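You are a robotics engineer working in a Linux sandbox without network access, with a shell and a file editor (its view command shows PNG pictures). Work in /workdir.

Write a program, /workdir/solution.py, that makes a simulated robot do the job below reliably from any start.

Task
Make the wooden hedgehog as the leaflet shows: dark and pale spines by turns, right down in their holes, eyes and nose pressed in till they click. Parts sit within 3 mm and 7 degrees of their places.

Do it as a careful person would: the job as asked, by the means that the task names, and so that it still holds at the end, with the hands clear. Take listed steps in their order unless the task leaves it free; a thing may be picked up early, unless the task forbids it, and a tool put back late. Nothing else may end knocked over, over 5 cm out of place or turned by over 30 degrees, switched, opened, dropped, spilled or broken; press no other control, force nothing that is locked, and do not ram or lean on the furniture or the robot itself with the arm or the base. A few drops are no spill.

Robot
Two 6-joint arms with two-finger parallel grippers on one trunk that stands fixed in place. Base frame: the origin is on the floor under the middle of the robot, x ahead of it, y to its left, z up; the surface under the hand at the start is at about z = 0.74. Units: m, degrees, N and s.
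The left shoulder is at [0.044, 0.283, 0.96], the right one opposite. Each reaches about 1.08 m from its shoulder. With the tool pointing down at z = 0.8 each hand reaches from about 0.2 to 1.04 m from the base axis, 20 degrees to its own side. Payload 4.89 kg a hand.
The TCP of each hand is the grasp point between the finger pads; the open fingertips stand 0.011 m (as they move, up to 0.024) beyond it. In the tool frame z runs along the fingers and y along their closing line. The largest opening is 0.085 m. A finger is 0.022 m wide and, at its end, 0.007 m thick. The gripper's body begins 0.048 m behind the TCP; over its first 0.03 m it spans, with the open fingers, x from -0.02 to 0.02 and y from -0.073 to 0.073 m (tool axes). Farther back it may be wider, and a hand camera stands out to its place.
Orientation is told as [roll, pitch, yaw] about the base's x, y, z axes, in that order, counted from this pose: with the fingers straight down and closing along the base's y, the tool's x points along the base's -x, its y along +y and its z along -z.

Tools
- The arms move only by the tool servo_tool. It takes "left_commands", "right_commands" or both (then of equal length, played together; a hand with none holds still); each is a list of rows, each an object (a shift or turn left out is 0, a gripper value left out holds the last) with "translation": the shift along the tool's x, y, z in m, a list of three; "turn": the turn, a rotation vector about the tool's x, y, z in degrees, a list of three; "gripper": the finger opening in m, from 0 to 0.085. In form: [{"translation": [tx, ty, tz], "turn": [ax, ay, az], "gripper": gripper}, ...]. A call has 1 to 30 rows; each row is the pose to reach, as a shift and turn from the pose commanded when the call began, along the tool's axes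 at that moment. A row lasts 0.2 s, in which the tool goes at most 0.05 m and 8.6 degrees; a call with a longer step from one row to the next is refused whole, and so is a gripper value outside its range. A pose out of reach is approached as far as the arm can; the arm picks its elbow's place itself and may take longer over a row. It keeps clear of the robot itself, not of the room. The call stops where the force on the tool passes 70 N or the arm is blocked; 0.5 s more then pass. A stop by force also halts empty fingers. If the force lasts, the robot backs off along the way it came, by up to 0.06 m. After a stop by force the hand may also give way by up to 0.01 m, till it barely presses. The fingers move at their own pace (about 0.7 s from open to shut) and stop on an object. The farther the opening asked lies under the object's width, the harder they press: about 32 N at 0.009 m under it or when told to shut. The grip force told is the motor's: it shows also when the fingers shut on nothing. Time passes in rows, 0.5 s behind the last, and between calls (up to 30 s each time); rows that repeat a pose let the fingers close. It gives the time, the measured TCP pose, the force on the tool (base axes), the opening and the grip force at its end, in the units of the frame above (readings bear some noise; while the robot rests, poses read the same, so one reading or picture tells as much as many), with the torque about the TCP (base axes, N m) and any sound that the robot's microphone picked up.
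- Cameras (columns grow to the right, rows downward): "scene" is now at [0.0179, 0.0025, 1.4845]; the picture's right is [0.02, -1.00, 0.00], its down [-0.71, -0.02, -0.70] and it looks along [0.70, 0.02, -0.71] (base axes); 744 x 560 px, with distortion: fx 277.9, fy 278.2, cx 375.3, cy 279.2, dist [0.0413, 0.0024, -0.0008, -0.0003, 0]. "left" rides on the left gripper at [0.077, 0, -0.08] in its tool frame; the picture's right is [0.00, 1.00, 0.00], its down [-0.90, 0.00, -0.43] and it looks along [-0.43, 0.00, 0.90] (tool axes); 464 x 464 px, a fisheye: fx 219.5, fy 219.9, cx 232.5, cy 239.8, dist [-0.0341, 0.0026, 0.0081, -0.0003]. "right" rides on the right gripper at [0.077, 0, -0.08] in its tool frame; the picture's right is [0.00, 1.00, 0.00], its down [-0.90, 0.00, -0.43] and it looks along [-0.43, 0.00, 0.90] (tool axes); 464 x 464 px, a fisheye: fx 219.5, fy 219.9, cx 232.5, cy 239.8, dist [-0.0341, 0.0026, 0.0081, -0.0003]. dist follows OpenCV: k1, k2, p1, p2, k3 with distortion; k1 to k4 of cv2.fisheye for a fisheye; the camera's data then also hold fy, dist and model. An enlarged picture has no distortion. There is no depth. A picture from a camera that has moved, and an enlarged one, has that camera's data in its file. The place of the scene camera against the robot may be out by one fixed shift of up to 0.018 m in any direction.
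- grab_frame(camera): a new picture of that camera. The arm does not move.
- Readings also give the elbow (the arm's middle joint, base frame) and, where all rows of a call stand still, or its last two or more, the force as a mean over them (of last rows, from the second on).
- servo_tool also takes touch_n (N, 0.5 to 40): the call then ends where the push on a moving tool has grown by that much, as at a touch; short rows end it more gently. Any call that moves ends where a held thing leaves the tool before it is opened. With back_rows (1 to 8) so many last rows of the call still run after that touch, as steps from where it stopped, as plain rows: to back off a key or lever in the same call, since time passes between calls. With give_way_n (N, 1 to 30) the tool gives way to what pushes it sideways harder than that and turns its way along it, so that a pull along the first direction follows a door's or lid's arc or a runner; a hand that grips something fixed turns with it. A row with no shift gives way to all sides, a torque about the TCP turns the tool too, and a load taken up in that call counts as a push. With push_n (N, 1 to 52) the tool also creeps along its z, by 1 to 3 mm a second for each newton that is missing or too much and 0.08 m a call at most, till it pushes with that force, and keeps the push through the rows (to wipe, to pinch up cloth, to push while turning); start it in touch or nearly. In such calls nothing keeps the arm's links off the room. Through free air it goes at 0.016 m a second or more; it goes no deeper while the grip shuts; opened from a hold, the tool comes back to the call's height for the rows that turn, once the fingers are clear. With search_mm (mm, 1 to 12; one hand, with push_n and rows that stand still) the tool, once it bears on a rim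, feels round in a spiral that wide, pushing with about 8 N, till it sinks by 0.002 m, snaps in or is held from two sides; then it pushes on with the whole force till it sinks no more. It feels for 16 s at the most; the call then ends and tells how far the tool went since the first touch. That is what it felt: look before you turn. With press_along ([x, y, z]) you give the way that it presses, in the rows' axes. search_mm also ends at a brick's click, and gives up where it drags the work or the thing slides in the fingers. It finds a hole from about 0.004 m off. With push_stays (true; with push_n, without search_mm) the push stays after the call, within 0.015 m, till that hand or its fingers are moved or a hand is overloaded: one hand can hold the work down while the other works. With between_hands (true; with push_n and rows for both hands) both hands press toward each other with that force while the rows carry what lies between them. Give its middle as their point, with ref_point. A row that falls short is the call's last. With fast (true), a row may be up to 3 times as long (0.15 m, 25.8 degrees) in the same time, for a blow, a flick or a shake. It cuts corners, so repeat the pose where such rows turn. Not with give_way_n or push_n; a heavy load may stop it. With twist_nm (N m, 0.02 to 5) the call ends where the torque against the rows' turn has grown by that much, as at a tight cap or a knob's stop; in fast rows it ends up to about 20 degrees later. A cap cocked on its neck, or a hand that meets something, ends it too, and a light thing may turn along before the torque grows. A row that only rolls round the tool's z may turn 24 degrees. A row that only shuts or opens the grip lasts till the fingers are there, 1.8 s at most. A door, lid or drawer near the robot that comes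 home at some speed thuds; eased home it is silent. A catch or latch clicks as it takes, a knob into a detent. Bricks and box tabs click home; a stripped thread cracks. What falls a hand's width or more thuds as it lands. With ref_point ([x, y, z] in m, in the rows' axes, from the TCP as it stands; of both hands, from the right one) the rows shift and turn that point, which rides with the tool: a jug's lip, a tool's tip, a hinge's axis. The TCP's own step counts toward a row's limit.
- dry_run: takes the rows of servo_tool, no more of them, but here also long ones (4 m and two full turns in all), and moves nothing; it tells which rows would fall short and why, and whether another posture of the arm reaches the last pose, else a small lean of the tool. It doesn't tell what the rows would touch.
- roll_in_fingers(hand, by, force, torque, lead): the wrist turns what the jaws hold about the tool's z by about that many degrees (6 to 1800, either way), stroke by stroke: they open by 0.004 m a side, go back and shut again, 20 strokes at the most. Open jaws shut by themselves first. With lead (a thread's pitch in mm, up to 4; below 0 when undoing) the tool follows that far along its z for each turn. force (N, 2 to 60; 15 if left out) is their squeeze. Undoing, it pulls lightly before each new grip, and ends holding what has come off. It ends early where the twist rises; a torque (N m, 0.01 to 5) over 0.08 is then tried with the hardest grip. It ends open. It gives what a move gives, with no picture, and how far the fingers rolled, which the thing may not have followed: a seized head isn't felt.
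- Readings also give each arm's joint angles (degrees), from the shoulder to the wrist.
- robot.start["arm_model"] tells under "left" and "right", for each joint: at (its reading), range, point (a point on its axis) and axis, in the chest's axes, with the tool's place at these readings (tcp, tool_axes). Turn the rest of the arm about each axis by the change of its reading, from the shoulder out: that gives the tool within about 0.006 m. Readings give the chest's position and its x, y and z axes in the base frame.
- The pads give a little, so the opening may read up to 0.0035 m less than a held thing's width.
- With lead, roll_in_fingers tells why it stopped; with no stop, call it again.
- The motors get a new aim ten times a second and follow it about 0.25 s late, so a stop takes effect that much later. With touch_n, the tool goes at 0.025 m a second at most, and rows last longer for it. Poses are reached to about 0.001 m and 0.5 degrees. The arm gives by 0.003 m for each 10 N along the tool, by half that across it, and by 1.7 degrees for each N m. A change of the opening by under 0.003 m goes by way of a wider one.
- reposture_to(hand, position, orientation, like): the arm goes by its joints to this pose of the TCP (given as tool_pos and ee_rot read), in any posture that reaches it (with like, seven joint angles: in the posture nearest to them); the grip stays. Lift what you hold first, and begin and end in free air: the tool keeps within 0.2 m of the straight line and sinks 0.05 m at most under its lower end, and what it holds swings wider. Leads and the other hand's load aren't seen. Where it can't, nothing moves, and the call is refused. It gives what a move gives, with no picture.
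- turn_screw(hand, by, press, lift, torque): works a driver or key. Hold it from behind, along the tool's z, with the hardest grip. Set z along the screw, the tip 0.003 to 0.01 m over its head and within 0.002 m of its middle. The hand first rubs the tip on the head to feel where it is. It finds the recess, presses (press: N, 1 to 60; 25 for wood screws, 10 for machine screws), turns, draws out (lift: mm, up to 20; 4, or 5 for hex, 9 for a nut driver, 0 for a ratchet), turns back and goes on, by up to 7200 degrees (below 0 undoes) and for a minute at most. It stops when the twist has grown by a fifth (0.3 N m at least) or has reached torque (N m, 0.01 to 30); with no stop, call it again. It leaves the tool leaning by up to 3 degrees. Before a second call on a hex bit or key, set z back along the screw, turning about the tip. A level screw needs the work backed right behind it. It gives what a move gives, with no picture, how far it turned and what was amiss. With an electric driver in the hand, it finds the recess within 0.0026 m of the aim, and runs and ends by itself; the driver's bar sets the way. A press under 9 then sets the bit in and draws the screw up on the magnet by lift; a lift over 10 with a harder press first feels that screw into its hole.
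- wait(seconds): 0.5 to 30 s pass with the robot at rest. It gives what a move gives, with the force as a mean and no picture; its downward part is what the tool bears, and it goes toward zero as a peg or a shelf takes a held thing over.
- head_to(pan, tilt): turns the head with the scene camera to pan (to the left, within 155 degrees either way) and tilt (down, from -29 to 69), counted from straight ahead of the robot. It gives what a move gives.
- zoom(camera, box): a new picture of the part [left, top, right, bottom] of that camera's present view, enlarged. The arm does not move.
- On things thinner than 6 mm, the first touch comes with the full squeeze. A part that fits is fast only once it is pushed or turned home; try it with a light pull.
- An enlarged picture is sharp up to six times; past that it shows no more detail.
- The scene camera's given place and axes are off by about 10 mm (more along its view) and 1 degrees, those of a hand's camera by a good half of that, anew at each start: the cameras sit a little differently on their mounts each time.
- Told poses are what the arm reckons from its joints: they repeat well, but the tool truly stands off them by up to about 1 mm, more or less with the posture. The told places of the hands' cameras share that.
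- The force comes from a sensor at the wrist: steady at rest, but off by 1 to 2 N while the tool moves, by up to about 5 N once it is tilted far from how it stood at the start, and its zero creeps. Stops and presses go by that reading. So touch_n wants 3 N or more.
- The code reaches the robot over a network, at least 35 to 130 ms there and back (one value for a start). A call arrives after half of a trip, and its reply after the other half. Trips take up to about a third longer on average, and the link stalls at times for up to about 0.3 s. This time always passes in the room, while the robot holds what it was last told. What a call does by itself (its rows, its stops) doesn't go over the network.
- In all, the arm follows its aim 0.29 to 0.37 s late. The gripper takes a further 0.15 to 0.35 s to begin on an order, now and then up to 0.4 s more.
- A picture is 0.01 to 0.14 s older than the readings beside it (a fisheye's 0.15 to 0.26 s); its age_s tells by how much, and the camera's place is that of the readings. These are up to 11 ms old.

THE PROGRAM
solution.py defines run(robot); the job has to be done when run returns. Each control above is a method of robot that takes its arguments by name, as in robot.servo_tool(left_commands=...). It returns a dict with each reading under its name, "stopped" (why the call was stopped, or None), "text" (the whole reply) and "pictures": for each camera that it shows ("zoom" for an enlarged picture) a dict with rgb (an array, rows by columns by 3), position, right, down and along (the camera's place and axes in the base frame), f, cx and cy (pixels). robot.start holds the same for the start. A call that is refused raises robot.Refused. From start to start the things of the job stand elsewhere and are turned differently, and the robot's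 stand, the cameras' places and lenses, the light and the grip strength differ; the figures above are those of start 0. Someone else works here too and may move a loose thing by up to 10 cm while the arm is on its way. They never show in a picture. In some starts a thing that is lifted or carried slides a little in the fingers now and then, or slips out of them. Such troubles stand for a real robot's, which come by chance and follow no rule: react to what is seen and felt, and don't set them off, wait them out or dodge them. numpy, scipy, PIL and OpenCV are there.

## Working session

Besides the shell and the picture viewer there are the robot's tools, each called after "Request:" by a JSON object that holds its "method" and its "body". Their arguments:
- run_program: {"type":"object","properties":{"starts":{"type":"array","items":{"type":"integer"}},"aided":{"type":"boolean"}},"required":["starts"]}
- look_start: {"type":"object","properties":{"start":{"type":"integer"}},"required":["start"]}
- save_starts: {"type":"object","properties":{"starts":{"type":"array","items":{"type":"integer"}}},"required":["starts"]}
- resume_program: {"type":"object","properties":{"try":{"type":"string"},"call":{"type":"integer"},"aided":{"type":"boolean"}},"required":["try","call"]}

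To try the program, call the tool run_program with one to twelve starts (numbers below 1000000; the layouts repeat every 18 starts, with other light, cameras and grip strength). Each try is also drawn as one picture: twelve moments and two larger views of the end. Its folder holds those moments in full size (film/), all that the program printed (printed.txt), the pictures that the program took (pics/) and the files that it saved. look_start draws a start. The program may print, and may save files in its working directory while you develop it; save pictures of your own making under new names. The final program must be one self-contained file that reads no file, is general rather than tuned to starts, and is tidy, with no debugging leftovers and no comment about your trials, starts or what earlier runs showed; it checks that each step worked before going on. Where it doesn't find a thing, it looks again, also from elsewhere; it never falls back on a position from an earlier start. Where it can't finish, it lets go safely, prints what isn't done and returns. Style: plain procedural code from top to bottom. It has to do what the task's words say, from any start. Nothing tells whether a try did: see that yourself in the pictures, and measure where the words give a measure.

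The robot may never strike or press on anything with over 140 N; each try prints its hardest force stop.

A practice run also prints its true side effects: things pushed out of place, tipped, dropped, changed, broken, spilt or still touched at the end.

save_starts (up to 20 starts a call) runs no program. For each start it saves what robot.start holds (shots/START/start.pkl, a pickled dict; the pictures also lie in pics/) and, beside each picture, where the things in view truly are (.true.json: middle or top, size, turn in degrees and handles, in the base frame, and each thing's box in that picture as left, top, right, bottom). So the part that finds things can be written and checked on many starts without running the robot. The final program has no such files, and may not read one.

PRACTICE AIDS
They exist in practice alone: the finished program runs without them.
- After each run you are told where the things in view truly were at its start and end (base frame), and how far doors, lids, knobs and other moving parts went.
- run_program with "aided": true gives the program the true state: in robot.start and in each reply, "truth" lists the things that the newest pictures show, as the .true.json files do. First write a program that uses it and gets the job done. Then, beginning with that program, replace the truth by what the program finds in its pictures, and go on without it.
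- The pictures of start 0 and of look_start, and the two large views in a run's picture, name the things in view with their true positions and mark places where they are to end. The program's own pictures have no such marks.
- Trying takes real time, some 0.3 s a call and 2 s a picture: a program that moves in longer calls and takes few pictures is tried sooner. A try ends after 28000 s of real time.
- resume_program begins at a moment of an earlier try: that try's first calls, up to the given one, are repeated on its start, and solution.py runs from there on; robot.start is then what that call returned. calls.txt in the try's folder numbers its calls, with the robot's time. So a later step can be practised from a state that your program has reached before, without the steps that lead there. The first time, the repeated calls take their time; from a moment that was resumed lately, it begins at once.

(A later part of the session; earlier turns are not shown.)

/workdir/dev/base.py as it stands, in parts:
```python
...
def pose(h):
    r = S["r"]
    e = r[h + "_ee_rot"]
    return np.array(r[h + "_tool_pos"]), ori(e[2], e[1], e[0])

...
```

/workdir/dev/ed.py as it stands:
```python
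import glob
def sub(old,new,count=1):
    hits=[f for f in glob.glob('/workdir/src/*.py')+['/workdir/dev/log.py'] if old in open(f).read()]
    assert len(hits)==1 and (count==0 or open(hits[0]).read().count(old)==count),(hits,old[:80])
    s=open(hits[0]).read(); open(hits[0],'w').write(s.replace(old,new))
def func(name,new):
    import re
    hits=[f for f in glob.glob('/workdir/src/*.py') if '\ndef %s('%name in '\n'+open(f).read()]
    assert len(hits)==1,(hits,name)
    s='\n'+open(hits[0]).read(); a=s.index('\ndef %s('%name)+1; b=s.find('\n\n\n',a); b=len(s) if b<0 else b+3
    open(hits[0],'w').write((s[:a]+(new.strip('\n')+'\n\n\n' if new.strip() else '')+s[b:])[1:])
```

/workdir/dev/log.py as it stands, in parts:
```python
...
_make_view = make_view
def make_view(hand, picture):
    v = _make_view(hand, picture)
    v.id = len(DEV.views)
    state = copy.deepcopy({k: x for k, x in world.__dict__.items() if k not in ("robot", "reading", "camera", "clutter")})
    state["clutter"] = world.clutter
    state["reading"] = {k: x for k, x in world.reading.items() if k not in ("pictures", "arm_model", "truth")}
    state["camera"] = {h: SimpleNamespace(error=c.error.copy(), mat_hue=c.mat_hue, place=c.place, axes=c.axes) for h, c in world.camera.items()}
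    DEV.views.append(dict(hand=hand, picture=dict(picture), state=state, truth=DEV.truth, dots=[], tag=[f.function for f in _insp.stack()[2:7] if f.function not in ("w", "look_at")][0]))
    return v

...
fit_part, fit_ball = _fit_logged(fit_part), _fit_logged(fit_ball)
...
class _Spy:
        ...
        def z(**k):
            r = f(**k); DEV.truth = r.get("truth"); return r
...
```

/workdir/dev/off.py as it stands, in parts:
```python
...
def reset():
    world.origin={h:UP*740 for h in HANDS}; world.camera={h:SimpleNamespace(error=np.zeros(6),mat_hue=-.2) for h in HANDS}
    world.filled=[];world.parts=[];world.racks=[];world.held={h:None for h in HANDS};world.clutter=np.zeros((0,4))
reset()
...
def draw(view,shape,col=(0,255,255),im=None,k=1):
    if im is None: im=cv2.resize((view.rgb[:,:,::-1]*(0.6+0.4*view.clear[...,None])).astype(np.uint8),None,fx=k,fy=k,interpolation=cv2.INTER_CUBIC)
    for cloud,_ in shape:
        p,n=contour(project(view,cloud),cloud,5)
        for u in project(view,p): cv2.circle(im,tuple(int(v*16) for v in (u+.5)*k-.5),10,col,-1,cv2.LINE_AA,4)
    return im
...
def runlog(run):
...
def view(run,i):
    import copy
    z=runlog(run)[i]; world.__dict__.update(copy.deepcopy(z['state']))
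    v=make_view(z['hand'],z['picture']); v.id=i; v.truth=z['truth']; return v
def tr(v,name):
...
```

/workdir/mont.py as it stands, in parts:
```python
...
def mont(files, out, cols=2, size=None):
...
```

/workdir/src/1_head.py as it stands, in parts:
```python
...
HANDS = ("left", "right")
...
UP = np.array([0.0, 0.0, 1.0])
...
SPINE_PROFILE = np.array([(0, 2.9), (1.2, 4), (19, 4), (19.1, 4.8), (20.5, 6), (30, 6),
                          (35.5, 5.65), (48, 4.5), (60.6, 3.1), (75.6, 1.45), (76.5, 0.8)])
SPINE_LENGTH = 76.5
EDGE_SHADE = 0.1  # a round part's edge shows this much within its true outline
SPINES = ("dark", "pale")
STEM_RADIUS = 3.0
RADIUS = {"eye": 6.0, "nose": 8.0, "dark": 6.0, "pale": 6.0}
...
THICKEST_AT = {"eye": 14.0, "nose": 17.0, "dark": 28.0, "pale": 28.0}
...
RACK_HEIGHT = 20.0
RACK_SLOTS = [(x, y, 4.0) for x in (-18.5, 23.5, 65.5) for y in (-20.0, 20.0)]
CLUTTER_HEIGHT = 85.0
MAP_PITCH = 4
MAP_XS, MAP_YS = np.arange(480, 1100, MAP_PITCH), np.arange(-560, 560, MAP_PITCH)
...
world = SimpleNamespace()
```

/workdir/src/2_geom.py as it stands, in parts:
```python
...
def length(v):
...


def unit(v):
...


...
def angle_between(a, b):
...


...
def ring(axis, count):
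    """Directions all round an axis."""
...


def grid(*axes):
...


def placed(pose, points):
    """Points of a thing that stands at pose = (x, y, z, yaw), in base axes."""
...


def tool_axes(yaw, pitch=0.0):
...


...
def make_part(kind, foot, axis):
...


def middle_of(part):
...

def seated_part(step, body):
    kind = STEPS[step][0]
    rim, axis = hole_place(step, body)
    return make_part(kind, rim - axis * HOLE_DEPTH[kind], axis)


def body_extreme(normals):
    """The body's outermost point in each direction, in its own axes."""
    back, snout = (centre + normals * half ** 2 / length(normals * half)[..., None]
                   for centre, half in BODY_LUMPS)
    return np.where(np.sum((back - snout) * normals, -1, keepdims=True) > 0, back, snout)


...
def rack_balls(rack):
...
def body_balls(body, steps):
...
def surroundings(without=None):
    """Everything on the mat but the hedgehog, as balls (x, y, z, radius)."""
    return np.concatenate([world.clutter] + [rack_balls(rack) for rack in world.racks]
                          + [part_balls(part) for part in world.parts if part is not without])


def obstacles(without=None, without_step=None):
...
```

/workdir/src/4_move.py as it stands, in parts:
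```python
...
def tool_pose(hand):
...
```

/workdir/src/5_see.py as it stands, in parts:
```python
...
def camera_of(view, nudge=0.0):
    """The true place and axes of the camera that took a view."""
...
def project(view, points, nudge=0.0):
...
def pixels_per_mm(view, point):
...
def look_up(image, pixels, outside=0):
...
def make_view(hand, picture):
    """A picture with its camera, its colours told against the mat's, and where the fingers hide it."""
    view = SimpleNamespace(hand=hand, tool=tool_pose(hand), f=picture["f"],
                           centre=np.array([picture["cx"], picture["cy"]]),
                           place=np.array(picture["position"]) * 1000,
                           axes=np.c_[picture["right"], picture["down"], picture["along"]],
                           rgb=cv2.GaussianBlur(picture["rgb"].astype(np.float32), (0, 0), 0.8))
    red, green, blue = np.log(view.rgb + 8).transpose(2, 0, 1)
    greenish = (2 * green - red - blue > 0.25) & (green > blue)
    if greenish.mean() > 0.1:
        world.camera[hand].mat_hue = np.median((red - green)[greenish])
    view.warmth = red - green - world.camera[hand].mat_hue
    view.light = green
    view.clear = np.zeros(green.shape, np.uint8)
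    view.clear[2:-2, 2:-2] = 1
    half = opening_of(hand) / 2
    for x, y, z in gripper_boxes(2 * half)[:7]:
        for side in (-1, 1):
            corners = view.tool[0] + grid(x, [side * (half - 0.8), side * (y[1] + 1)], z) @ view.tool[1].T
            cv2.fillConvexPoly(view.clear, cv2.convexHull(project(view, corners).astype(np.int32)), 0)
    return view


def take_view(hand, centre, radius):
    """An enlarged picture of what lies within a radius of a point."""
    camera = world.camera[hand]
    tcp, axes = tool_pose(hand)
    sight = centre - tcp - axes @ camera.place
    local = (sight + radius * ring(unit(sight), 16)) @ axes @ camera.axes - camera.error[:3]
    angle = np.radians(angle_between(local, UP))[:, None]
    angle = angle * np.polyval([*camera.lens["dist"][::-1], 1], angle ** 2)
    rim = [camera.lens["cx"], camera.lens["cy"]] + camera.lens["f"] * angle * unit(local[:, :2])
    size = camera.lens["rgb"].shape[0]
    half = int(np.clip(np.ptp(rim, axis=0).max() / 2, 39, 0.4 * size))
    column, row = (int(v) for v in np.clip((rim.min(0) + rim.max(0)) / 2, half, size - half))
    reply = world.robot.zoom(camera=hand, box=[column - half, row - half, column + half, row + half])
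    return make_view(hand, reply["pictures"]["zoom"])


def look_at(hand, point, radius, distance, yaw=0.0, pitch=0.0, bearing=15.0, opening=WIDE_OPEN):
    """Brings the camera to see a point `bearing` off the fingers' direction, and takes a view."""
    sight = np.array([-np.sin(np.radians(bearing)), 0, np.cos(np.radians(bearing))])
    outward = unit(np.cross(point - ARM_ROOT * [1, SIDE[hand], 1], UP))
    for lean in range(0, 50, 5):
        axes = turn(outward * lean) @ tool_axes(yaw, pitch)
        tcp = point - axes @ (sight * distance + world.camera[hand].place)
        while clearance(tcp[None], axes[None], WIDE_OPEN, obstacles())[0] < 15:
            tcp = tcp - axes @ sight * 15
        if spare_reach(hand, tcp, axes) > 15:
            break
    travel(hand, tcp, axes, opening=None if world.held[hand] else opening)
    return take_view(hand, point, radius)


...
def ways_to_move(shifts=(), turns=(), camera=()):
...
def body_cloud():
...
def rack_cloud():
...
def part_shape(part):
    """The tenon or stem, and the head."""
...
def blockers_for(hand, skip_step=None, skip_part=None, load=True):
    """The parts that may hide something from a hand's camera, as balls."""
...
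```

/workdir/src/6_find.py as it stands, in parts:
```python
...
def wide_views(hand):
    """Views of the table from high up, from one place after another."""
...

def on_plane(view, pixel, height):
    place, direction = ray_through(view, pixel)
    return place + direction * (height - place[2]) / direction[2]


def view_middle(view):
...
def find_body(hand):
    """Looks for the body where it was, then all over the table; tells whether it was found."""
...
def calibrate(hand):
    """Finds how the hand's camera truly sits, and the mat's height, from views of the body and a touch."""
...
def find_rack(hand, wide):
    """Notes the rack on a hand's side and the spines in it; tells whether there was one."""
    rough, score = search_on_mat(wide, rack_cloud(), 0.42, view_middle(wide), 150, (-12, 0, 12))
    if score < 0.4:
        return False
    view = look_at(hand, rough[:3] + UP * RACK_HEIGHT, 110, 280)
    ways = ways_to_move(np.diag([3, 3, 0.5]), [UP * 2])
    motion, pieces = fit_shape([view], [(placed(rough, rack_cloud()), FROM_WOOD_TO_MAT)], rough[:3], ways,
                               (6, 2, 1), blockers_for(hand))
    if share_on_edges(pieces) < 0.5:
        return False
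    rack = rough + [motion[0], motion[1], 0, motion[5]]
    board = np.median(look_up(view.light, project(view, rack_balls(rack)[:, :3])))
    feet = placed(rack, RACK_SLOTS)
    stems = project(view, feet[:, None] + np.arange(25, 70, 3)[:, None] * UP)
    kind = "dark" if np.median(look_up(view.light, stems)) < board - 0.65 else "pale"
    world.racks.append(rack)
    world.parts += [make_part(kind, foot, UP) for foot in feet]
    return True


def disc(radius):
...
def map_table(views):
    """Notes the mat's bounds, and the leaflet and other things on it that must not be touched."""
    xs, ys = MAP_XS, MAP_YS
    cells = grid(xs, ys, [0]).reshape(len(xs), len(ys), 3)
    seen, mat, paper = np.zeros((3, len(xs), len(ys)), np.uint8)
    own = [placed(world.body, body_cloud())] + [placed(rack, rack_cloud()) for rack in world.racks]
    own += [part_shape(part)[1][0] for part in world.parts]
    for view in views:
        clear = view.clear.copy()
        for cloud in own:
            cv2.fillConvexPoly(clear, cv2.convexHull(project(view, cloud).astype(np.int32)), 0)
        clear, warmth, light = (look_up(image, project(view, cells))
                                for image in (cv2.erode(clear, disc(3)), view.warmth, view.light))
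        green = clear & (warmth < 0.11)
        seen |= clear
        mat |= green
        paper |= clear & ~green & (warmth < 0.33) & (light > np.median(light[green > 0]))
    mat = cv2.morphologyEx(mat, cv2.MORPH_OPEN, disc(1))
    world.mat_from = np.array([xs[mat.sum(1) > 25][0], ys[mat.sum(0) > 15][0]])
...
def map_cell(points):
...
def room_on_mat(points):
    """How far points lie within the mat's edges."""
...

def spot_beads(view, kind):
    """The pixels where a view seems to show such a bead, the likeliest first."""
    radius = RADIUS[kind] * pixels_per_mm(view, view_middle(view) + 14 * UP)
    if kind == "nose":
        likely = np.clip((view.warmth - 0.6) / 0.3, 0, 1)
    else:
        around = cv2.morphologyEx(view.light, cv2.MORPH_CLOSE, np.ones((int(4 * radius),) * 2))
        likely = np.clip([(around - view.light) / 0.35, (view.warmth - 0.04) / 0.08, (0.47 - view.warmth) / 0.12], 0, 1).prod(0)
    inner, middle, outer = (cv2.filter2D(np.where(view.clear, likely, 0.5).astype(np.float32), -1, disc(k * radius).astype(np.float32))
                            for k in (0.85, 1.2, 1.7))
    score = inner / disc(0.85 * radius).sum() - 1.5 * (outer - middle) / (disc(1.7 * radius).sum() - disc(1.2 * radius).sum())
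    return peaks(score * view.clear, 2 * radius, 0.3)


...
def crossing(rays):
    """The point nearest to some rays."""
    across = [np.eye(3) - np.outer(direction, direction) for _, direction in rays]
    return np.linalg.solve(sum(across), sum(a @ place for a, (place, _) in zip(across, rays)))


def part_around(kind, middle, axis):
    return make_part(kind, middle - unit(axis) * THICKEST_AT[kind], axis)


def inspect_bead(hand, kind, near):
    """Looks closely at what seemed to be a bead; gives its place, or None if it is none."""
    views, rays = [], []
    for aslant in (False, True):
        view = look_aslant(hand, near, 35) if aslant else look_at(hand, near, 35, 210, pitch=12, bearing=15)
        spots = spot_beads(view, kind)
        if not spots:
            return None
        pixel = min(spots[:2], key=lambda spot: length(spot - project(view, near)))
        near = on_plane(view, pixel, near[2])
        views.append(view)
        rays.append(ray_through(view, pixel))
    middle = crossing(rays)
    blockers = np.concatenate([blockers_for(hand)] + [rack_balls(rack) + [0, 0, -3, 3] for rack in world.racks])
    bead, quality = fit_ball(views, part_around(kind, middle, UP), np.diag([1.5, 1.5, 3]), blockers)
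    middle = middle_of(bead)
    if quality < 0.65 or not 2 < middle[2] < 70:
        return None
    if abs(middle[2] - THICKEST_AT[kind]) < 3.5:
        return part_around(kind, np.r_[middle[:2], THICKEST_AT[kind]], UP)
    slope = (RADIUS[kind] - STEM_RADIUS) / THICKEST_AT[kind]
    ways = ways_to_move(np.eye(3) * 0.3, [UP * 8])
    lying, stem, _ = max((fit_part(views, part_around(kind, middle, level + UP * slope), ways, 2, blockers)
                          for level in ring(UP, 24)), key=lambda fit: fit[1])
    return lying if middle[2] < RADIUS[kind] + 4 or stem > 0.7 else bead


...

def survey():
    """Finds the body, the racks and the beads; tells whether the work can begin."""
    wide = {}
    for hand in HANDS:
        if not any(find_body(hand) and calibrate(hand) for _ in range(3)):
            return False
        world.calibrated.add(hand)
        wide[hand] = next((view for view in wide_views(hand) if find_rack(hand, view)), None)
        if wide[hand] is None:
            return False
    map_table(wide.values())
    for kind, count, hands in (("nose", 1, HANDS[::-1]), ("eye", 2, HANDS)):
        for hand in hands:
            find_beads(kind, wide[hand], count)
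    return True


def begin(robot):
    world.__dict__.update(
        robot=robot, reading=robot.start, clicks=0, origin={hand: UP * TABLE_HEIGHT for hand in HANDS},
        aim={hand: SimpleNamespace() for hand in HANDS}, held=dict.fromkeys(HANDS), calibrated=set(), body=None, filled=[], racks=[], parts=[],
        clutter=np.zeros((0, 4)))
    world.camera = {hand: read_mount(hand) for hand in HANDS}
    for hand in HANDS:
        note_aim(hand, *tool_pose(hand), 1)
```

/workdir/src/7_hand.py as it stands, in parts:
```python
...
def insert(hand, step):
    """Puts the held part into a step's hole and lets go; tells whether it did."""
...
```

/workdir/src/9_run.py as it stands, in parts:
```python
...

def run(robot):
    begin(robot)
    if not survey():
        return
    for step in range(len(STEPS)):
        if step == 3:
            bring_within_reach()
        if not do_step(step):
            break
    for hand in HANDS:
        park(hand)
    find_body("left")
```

View /tmp/m.png

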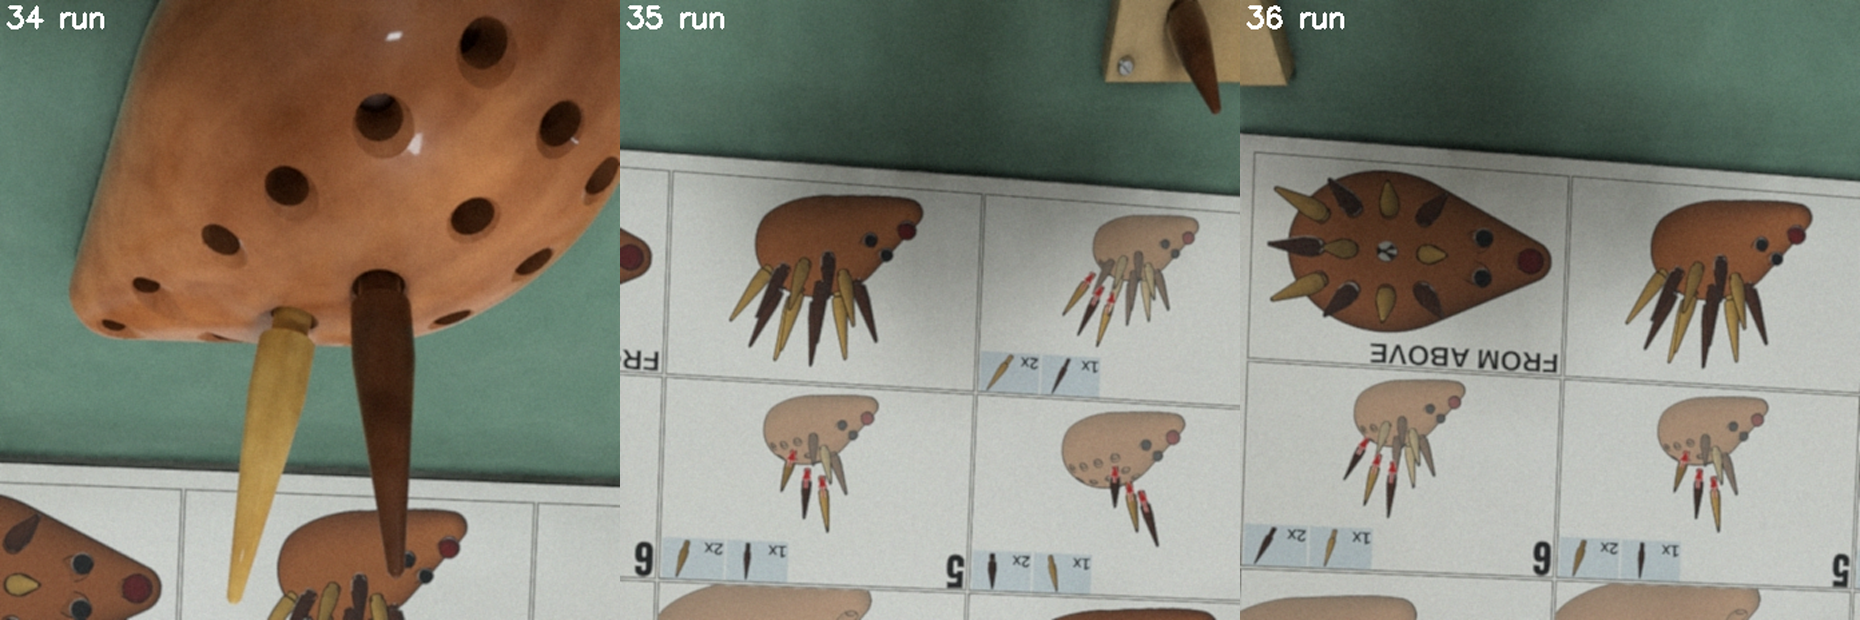

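```bash
cd /workdir && python3 - <<'E'
exec(open('/workdir/dev/ed.py').read())
# ---- racks by kind
sub('[rack_balls(rack) for rack in world.racks]\n','[rack_balls(rack) for rack in world.racks.values()]\n')
sub('    world.racks.append(rack)\n','    world.racks[kind] = rack\n')
sub('[placed(rack, rack_cloud()) for rack in world.racks]','[placed(rack, rack_cloud()) for rack in world.racks.values()]')
sub('[0, 0, -3, 3] for rack in world.racks])','[0, 0, -3, 3] for rack in world.racks.values()])')
sub('racks=[], parts=[],','racks={}, parts=[], last_seen={},')
sub('''SPINES = ("dark", "pale")''','''SPINES = ("dark", "pale")
COUNT = {"eye": 2, "nose": 1, "dark": 6, "pale": 6}''')
func('part_around','')
sub('''def seated_part(''','''def part_around(kind, middle, axis):
    return make_part(kind, middle - unit(axis) * THICKEST_AT[kind], axis)


def lying_part(kind, spot, heading):
    """A part as it rests on a level spot, its top toward a level direction."""
    slope = 0 if kind in SPINES else (RADIUS[kind] - STEM_RADIUS) / THICKEST_AT[kind]
    return part_around(kind, spot + UP * RADIUS[kind], heading + UP * slope)


def seated_part(''')
sub('''def body_extreme(''','''def known_parts():
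    return world.parts + [seated_part(step, world.body) for step in world.filled]


def body_extreme(''')
sub('''def make_view(''','''def paint(view, image, cloud, value):
    cv2.fillConvexPoly(image, cv2.convexHull(np.rint(project(view, cloud)).astype(np.int32)), value)


def make_view(''')
sub('''            cv2.fillConvexPoly(view.clear, cv2.convexHull(project(view, corners).astype(np.int32)), 0)''','''            paint(view, view.clear, corners, 0)''')
sub('''            cv2.fillConvexPoly(clear, cv2.convexHull(project(view, cloud).astype(np.int32)), 0)''','''            paint(view, clear, cloud, 0)''')
s=open('src/6_find.py').read()
a=s.index('def spot_beads('); b=s.index('def survey(')
open('src/6_find.py','w').write(s[:a])
open('/tmp/rest.py','w').write(s[a:])
E
cat > src/6b_loose.py <<'E'
# ---------------------------------------------------------------- finding loose parts

def nearer_hand(point):
    return "left" if point[1] > 0 else "right"


def may_hold_a_part(points):
    """Which points are on the mat near the kit, and not on someone else's things."""
    kit = np.array([pose[:2] for pose in [*world.racks.values(), world.body]])
    near = length(points[..., None, :2] - kit).min(-1) < 300
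    return near & (room_on_mat(points) > -20) & (look_up(world.foreign, map_cell(points)) == 0)


def spot_beads(view, kind):
    """The places where a view seems to show a bead that is not yet known, the likeliest first."""
    radius = RADIUS[kind] * pixels_per_mm(view, view.target)
    if kind == "nose":
        likely = np.clip((view.warmth - 0.6) / 0.3, 0, 1)
    else:
        around = cv2.morphologyEx(view.light, cv2.MORPH_CLOSE, np.ones((int(4 * radius),) * 2))
        likely = all_of((around - view.light) / 0.35, (view.warmth - 0.04) / 0.08, (0.47 - view.warmth) / 0.12)
    likely = np.where(view.clear, likely, 0.5).astype(np.float32)
    discs = [disc(share * radius).astype(np.float32) for share in (0.85, 1.2, 1.7)]
    inner, middle, outer = (cv2.filter2D(likely, -1, kernel) for kernel in discs)
    score = (inner / discs[0].sum() - 1.5 * (outer - middle) / (discs[2].sum() - discs[1].sum())) * view.clear
    for part in known_parts():
        paint(view, score, part_shape(part)[1][0], 0)
    places = []
    while score.max() > 0.3:
        pixel = cv2.minMaxLoc(score)[3]
        cv2.circle(score, pixel, int(2 * radius), 0, -1)
        places.append(on_plane(view, np.array(pixel), max(view.target[2], 10)))
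    return [place for place in places if may_hold_a_part(place)]


def all_of(*degrees):
    return np.clip(degrees, 0, 1).prod(0)


def spine_colour(view, kind):
    """From 0 to 1, how much each pixel looks like a spine of that wood that is not yet known."""
    _, green, blue = np.log(view.rgb + 8).transpose(2, 0, 1)
    mat = abs(view.warmth) <= max(0.08, np.percentile(abs(view.warmth), 2))
    if kind == "pale":
        yellow = green - blue - np.median((green - blue)[mat]) - 0.55 * view.warmth
        likely = all_of((yellow - 0.06) / 0.08, (view.warmth - 0.15) / 0.1)
    else:
        shade = np.zeros(green.shape, np.float32)
        paint(view, shade, placed(world.body, body_cloud()), 1)
        likely = all_of((np.median(green[mat]) - green - 0.4) / (0.35 + 0.75 * shade), (view.warmth - 0.3) / 0.15)
    likely = cv2.morphologyEx(likely.astype(np.float32), cv2.MORPH_CLOSE, disc(1.5 * pixels_per_mm(view, view.target)))
    likely[view.clear == 0] = UNSEEN
    for part in known_parts():
        paint(view, likely, np.concatenate([cloud for cloud, _ in part_shape(part)]), UNSEEN)
    return cv2.GaussianBlur(likely, (0, 0), 0.6 * pixels_per_mm(view, view.target))


def search_spine(views, kind):
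    """The likeliest place of a stray spine in some views, and how likely it is (0 to 1).

    Many poses are tried at random; the best are kept and varied less and less."""
    stations = np.array([2, 9, 16, 23, 30, 38, 46, 54, 62, 69, 74])
    radii = np.interp(stations, *SPINE_PROFILE.T)
    along = np.r_[np.tile(stations, 4), -2.5, SPINE_LENGTH + 2.5] - THICKEST_AT[kind]
    aside = np.r_[radii - 1.5, 1.5 - radii, radii + 1.5, -1.5 - radii, 0, 0]
    weights = np.r_[np.full(22, 1 / 22), np.full(24, -0.8 / 24)]
    colours = [spine_colour(view, kind) for view in views]
    pixels = np.argwhere(cv2.erode(colours[0], disc(2 * pixels_per_mm(views[0], views[0].target))) > 0.5)[:, ::-1]
    pixels = pixels[may_hold_a_part(on_plane(views[0], pixels, 6))]
    if not len(pixels):
        return None, 0.0
    chance = np.random.default_rng(0)
    heights = np.r_[np.full(8000, RADIUS[kind]), np.full(4000, RACK_HEIGHT + RADIUS[kind]), chance.uniform(6, 110, 12000)]
    middles = on_plane(views[0], chance.choice(pixels, len(heights)), heights)
    axes = chance.normal(size=middles.shape)
    axes[:12000, 2] = 0
    for spread in (4, 3, 2.5, 2, 1.5, 1, 0.7, 0):
        axes = unit(axes)
        lowest = middles[:, 2] + np.minimum(axes[:, 2] * along.min(), axes[:, 2] * along.max())
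        scores = np.minimum(np.minimum(lowest, middles[:, 2] - 5), 0) / 20
        for view, likely in zip(views, colours):
            across = unit(np.cross(axes, middles - camera_of(view)[0]))
            points = middles[:, None] + axes[:, None] * along[:, None] + across[:, None] * aside[:, None]
            scores += look_up(likely, project(view, points), UNSEEN) @ weights / len(views)
        best = np.repeat(np.argsort(-scores)[:200], 20)
        middles = middles[best] + chance.normal(0, spread / 2, (len(best), 3))
        axes = axes[best] + chance.normal(0, spread / 40, (len(best), 3))
    return part_around(kind, middles[0], axes[0]), scores.max()


def look_twice(hand, point, radius):
    """Two close views of a point, from well apart, from where the least stands in front of it."""
    things = obstacles()
    towards = things[:, :3] - point
    choices = grid((0, -45, 45, -90, 90), (-15, 0, 15, 35))
    sights = np.array([-tool_axes(yaw, pitch) @ sight_line(15) for yaw, pitch in choices])
    along = sights @ towards.T
    gaps = np.sqrt(length(towards) ** 2 - along ** 2 + 1e-6) - things[:, 3]
    merit = np.where(along > 8, gaps, 99).min(1).clip(None, radius / 3) - abs(choices[:, 0]) / 60 + 5 * sights[:, 2]
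    for _ in range(2):
        best = merit.argmax()
        yield look_at(hand, point, radius, 220, *choices[best])
        merit[angle_between(sights, sights[best]) < 24] = -99


def crossing(rays):
    """The point nearest to some rays."""
    across = [np.eye(3) - np.outer(direction, direction) for _, direction in rays]
    return np.linalg.lstsq(sum(across), sum(a @ place for a, (place, _) in zip(across, rays)), rcond=None)[0]


def all_blockers(hand):
    solids = [rack_balls(rack) for rack in world.racks.values()] + [body_balls(world.body, [])]
    return np.concatenate([blockers_for(hand), np.concatenate(solids) + [0, 0, -3, 1]])


def inspect_bead(hand, kind, near):
    """Looks closely at what seemed to be a bead; gives its place, or None if it is none."""
    views, rays = [], []
    for view in look_twice(hand, near, 38):
        places = spot_beads(view, kind)
        if not places:
            return None
        views.append(view)
        rays.append(ray_through(view, project(view, min(places[:2], key=lambda place: length(place - near)))))
    middle = crossing(rays)
    if not 0 < middle[2] < 90:
        return None
    blockers = all_blockers(hand)
    bead, quality = fit_ball(views, part_around(kind, middle, UP), np.diag([1.5, 1.5, 3]), blockers)
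    middle = middle_of(bead)
    if quality < 0.6:
        return None
    if abs(middle[2] - THICKEST_AT[kind]) < 3.5:
        return part_around(kind, np.r_[middle[:2], THICKEST_AT[kind]], UP)
    ways = ways_to_move(np.eye(3) * 0.3, [UP * 8])
    lying, stem, _ = max((fit_part(views, lying_part(kind, middle - UP * RADIUS[kind], heading), ways, 2, blockers)
                          for heading in ring(UP, 24)), key=lambda fit: fit[1])
    return at_rest(lying) if middle[2] < RADIUS[kind] + 4 or stem > 0.7 else bead


def at_rest(part):
    """Sets a part that seems to lie on the mat or a rack right onto it."""
    for height in (0, RACK_HEIGHT):
        rest = lying_part(part.kind, np.r_[middle_of(part)[:2], height], unit(part.axis * [1, 1, 0]))
        if length(middle_of(rest) - middle_of(part)) < 4 and angle_between(rest.axis, part.axis) < 5:
            return rest
    return part


def inspect_spine(hand, kind, near):
    """Looks closely at what seemed to be a spine; gives its place, or None if it is none."""
    views = list(look_twice(hand, near, 70))
    spine, score = search_spine(views, kind)
    if score < 0.35:
        return None
    ways = ways_to_move(np.eye(3) * 2, ring(spine.axis, 4)[:2] * 3)
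    spine, _, quality = fit_part(views, spine, ways, 4, all_blockers(hand))
    return at_rest(spine) if quality > 0.55 else None


def notice_part(view, kind):
    """Looks closer at what seems to be a part not yet known; tells whether one was found."""
    if kind in SPINES:
        spine, score = search_spine([view], kind)
        places = [spine.foot + spine.axis * SPINE_LENGTH / 2] if score > 0.4 else []
    else:
        places = spot_beads(view, kind)[:3]
    for near in places:
        part = (inspect_spine if kind in SPINES else inspect_bead)(nearer_hand(near), kind, near)
        if part and all(length(middle_of(part) - middle_of(other)) > 8 for other in known_parts()):
            world.parts.insert(0, part)
            return True
    return False


def is_missing(kind):
    return sum(part.kind == kind for part in known_parts()) < COUNT[kind]


def search_views(near):
    """Views all over the kit's part of the mat, from a point outward: from above, then aslant."""
    middle = np.mean(list(world.racks.values()), axis=0)
    spots = grid(middle[0] + np.array([-90, 40]), middle[1] + np.arange(-2, 3) * 135, [0])
    spots = [near * [1, 1, 0]] + sorted(spots, key=lambda spot: length(spot - near))
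    rounds = [(spots[:5], 0, 10), (spots[:3], 70, -15), (spots[:3], -70, -15), (spots[5:], 0, 10), (spots[1:], 0, -15)]
    for some, yaw, pitch in rounds:
        for spot in some:
            yield look_at(nearer_hand(spot), spot, 125, 300, yaw, pitch, 12)


def find_missing(kind):
    """Searches till all parts of a kind are known; tells whether they are."""
    if is_missing(kind) and find_body(nearer_hand(world.last_seen[kind])):
        for view in search_views(world.last_seen[kind]):
            while notice_part(view, kind):
                if not is_missing(kind):
                    return True
    return not is_missing(kind)


def survey():
    """Finds the body, the racks and the beads; tells whether the work can begin."""
    wide = {}
    for hand in HANDS:
        if not any(find_body(hand) and calibrate(hand) for _ in range(3)):
            return False
        world.calibrated.add(hand)
        wide[hand] = next((view for view in wide_views(hand) if find_rack(hand, view)), None)
    if len(world.racks) < 2:
        return False
    map_table(wide.values())
    for kind, hands in (("nose", HANDS[::-1]), ("eye", HANDS)):
        for hand in hands:
            while is_missing(kind) and notice_part(wide[hand], kind):
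                pass
    world.last_seen = dict.fromkeys(COUNT, world.body[:3])
    return True


E
python3 - <<'E'
exec(open('/workdir/dev/ed.py').read())
r=open('/tmp/rest.py').read()
s=open('/workdir/src/9_run.py').read()
open('/workdir/src/9_run.py','w').write(s.replace('def run(robot)',r[r.index('def begin('):]+'def run(robot)'))
func('ray_through','''
def ray_through(view, pixels):
    place, axes = camera_of(view)
    return place, unit((pixels - view.centre) / view.f @ axes[:, :2].T + axes[:, 2])
''')
func('on_plane','''
def on_plane(view, pixels, height):
    place, directions = ray_through(view, pixels)
    return place + directions * ((height - place[2]) / directions[..., 2])[..., None]
''')
sub('''    return make_view(hand, reply["pictures"]["zoom"])''','''    return make_view(hand, reply["pictures"]["zoom"], centre)


def sight_line(bearing):
    return np.array([-np.sin(np.radians(bearing)), 0, np.cos(np.radians(bearing))])''')
sub('''    sight = np.array([-np.sin(np.radians(bearing)), 0, np.cos(np.radians(bearing))])''','''    sight = sight_line(bearing)''')
sub('''def make_view(hand, picture):
    """A''','''def make_view(hand, picture, target):
    """A''')
sub('tool=tool_pose(hand), f=picture["f"],','tool=tool_pose(hand), target=target, f=picture["f"],')
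sub('''def make_view(hand, picture):
    v = _make_view(hand, picture)''','''def make_view(hand, picture, target):
    v = _make_view(hand, picture, target)''')
sub('dict(hand=hand, picture','dict(hand=hand, target=target, picture')
sub('CLUTTER_HEIGHT = 85.0','CLUTTER_HEIGHT = 85.0\nUNSEEN = 0.35  # how likely a hidden pixel is taken to show what is sought')
E
python3 - <<'E'
s=open('/workdir/dev/off.py').read()
s=s.replace("v=make_view(z['hand'],z['picture']); v.id=i","v=make_view(z['hand'],z['picture'],z.get('target'))\n    if v.target is None: v.target=view_middle(v)\n    if isinstance(world.racks,list): world.racks=dict(zip(SPINES,world.racks))\n    v.id=i").replace("world.racks=[]","world.racks={}")
open('/workdir/dev/off.py','w').write(s)
E
cat > /tmp/a.py <<'E'
exec(open('/workdir/dev/off.py').read())
ims=[]
for run in ('016_start0','016_start14','016_start17','016_start7','011_start4'):
  n=len(runlog(run))
  for i in (range(n-11,n) if run[:3]=='016' else [104]):
    v=view(run,i); o=[]; im=None; t0=time.time()
    for kind,nm in (('pale','maple'),('dark','walnut')):
        for k in range(5):
            p,sc=search_spine([v],kind)
            if p is None: break
            c=p.foot+p.axis*38.25; e=min([length(t[:3]-c) for t in tr(v,nm)]+[99])
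            o.append('%s %.2f e%.0f'%(kind[0],sc,e))
            if sc<0.35: break
            im=draw(v,part_shape(p),(0,255,255) if sc>.45 else (255,0,255),im); world.parts.append(p)
    print(run,i,*o,sep=' | ')
    if im is not None: ims.append(im)
mont(ims,'/tmp/m.png',8,240)
E
time python3 /tmp/a.py
```

```text
Traceback (most recent call last):
  File "<stdin>", line 27, in <module>
  File "<string>", line 4, in sub
AssertionError: (['/workdir/src/5_see.py', '/workdir/dev/log.py'], 'def make_view(')
Traceback (most recent call last):
  File "<stdin>", line 2, in <module>
FileNotFoundError: [Errno 2] No such file or directory: '/tmp/rest.py'
Traceback (most recent call last):
  File "/tmp/a.py", line 6, in <module>
    v=view(run,i); o=[]; im=None; t0=time.time()
  File "<string>", line 27, in view
TypeError: make_view() takes 2 positional arguments but 3 were given

real	0m0.911s
user	0m0.705s
sys	0m0.172s
```

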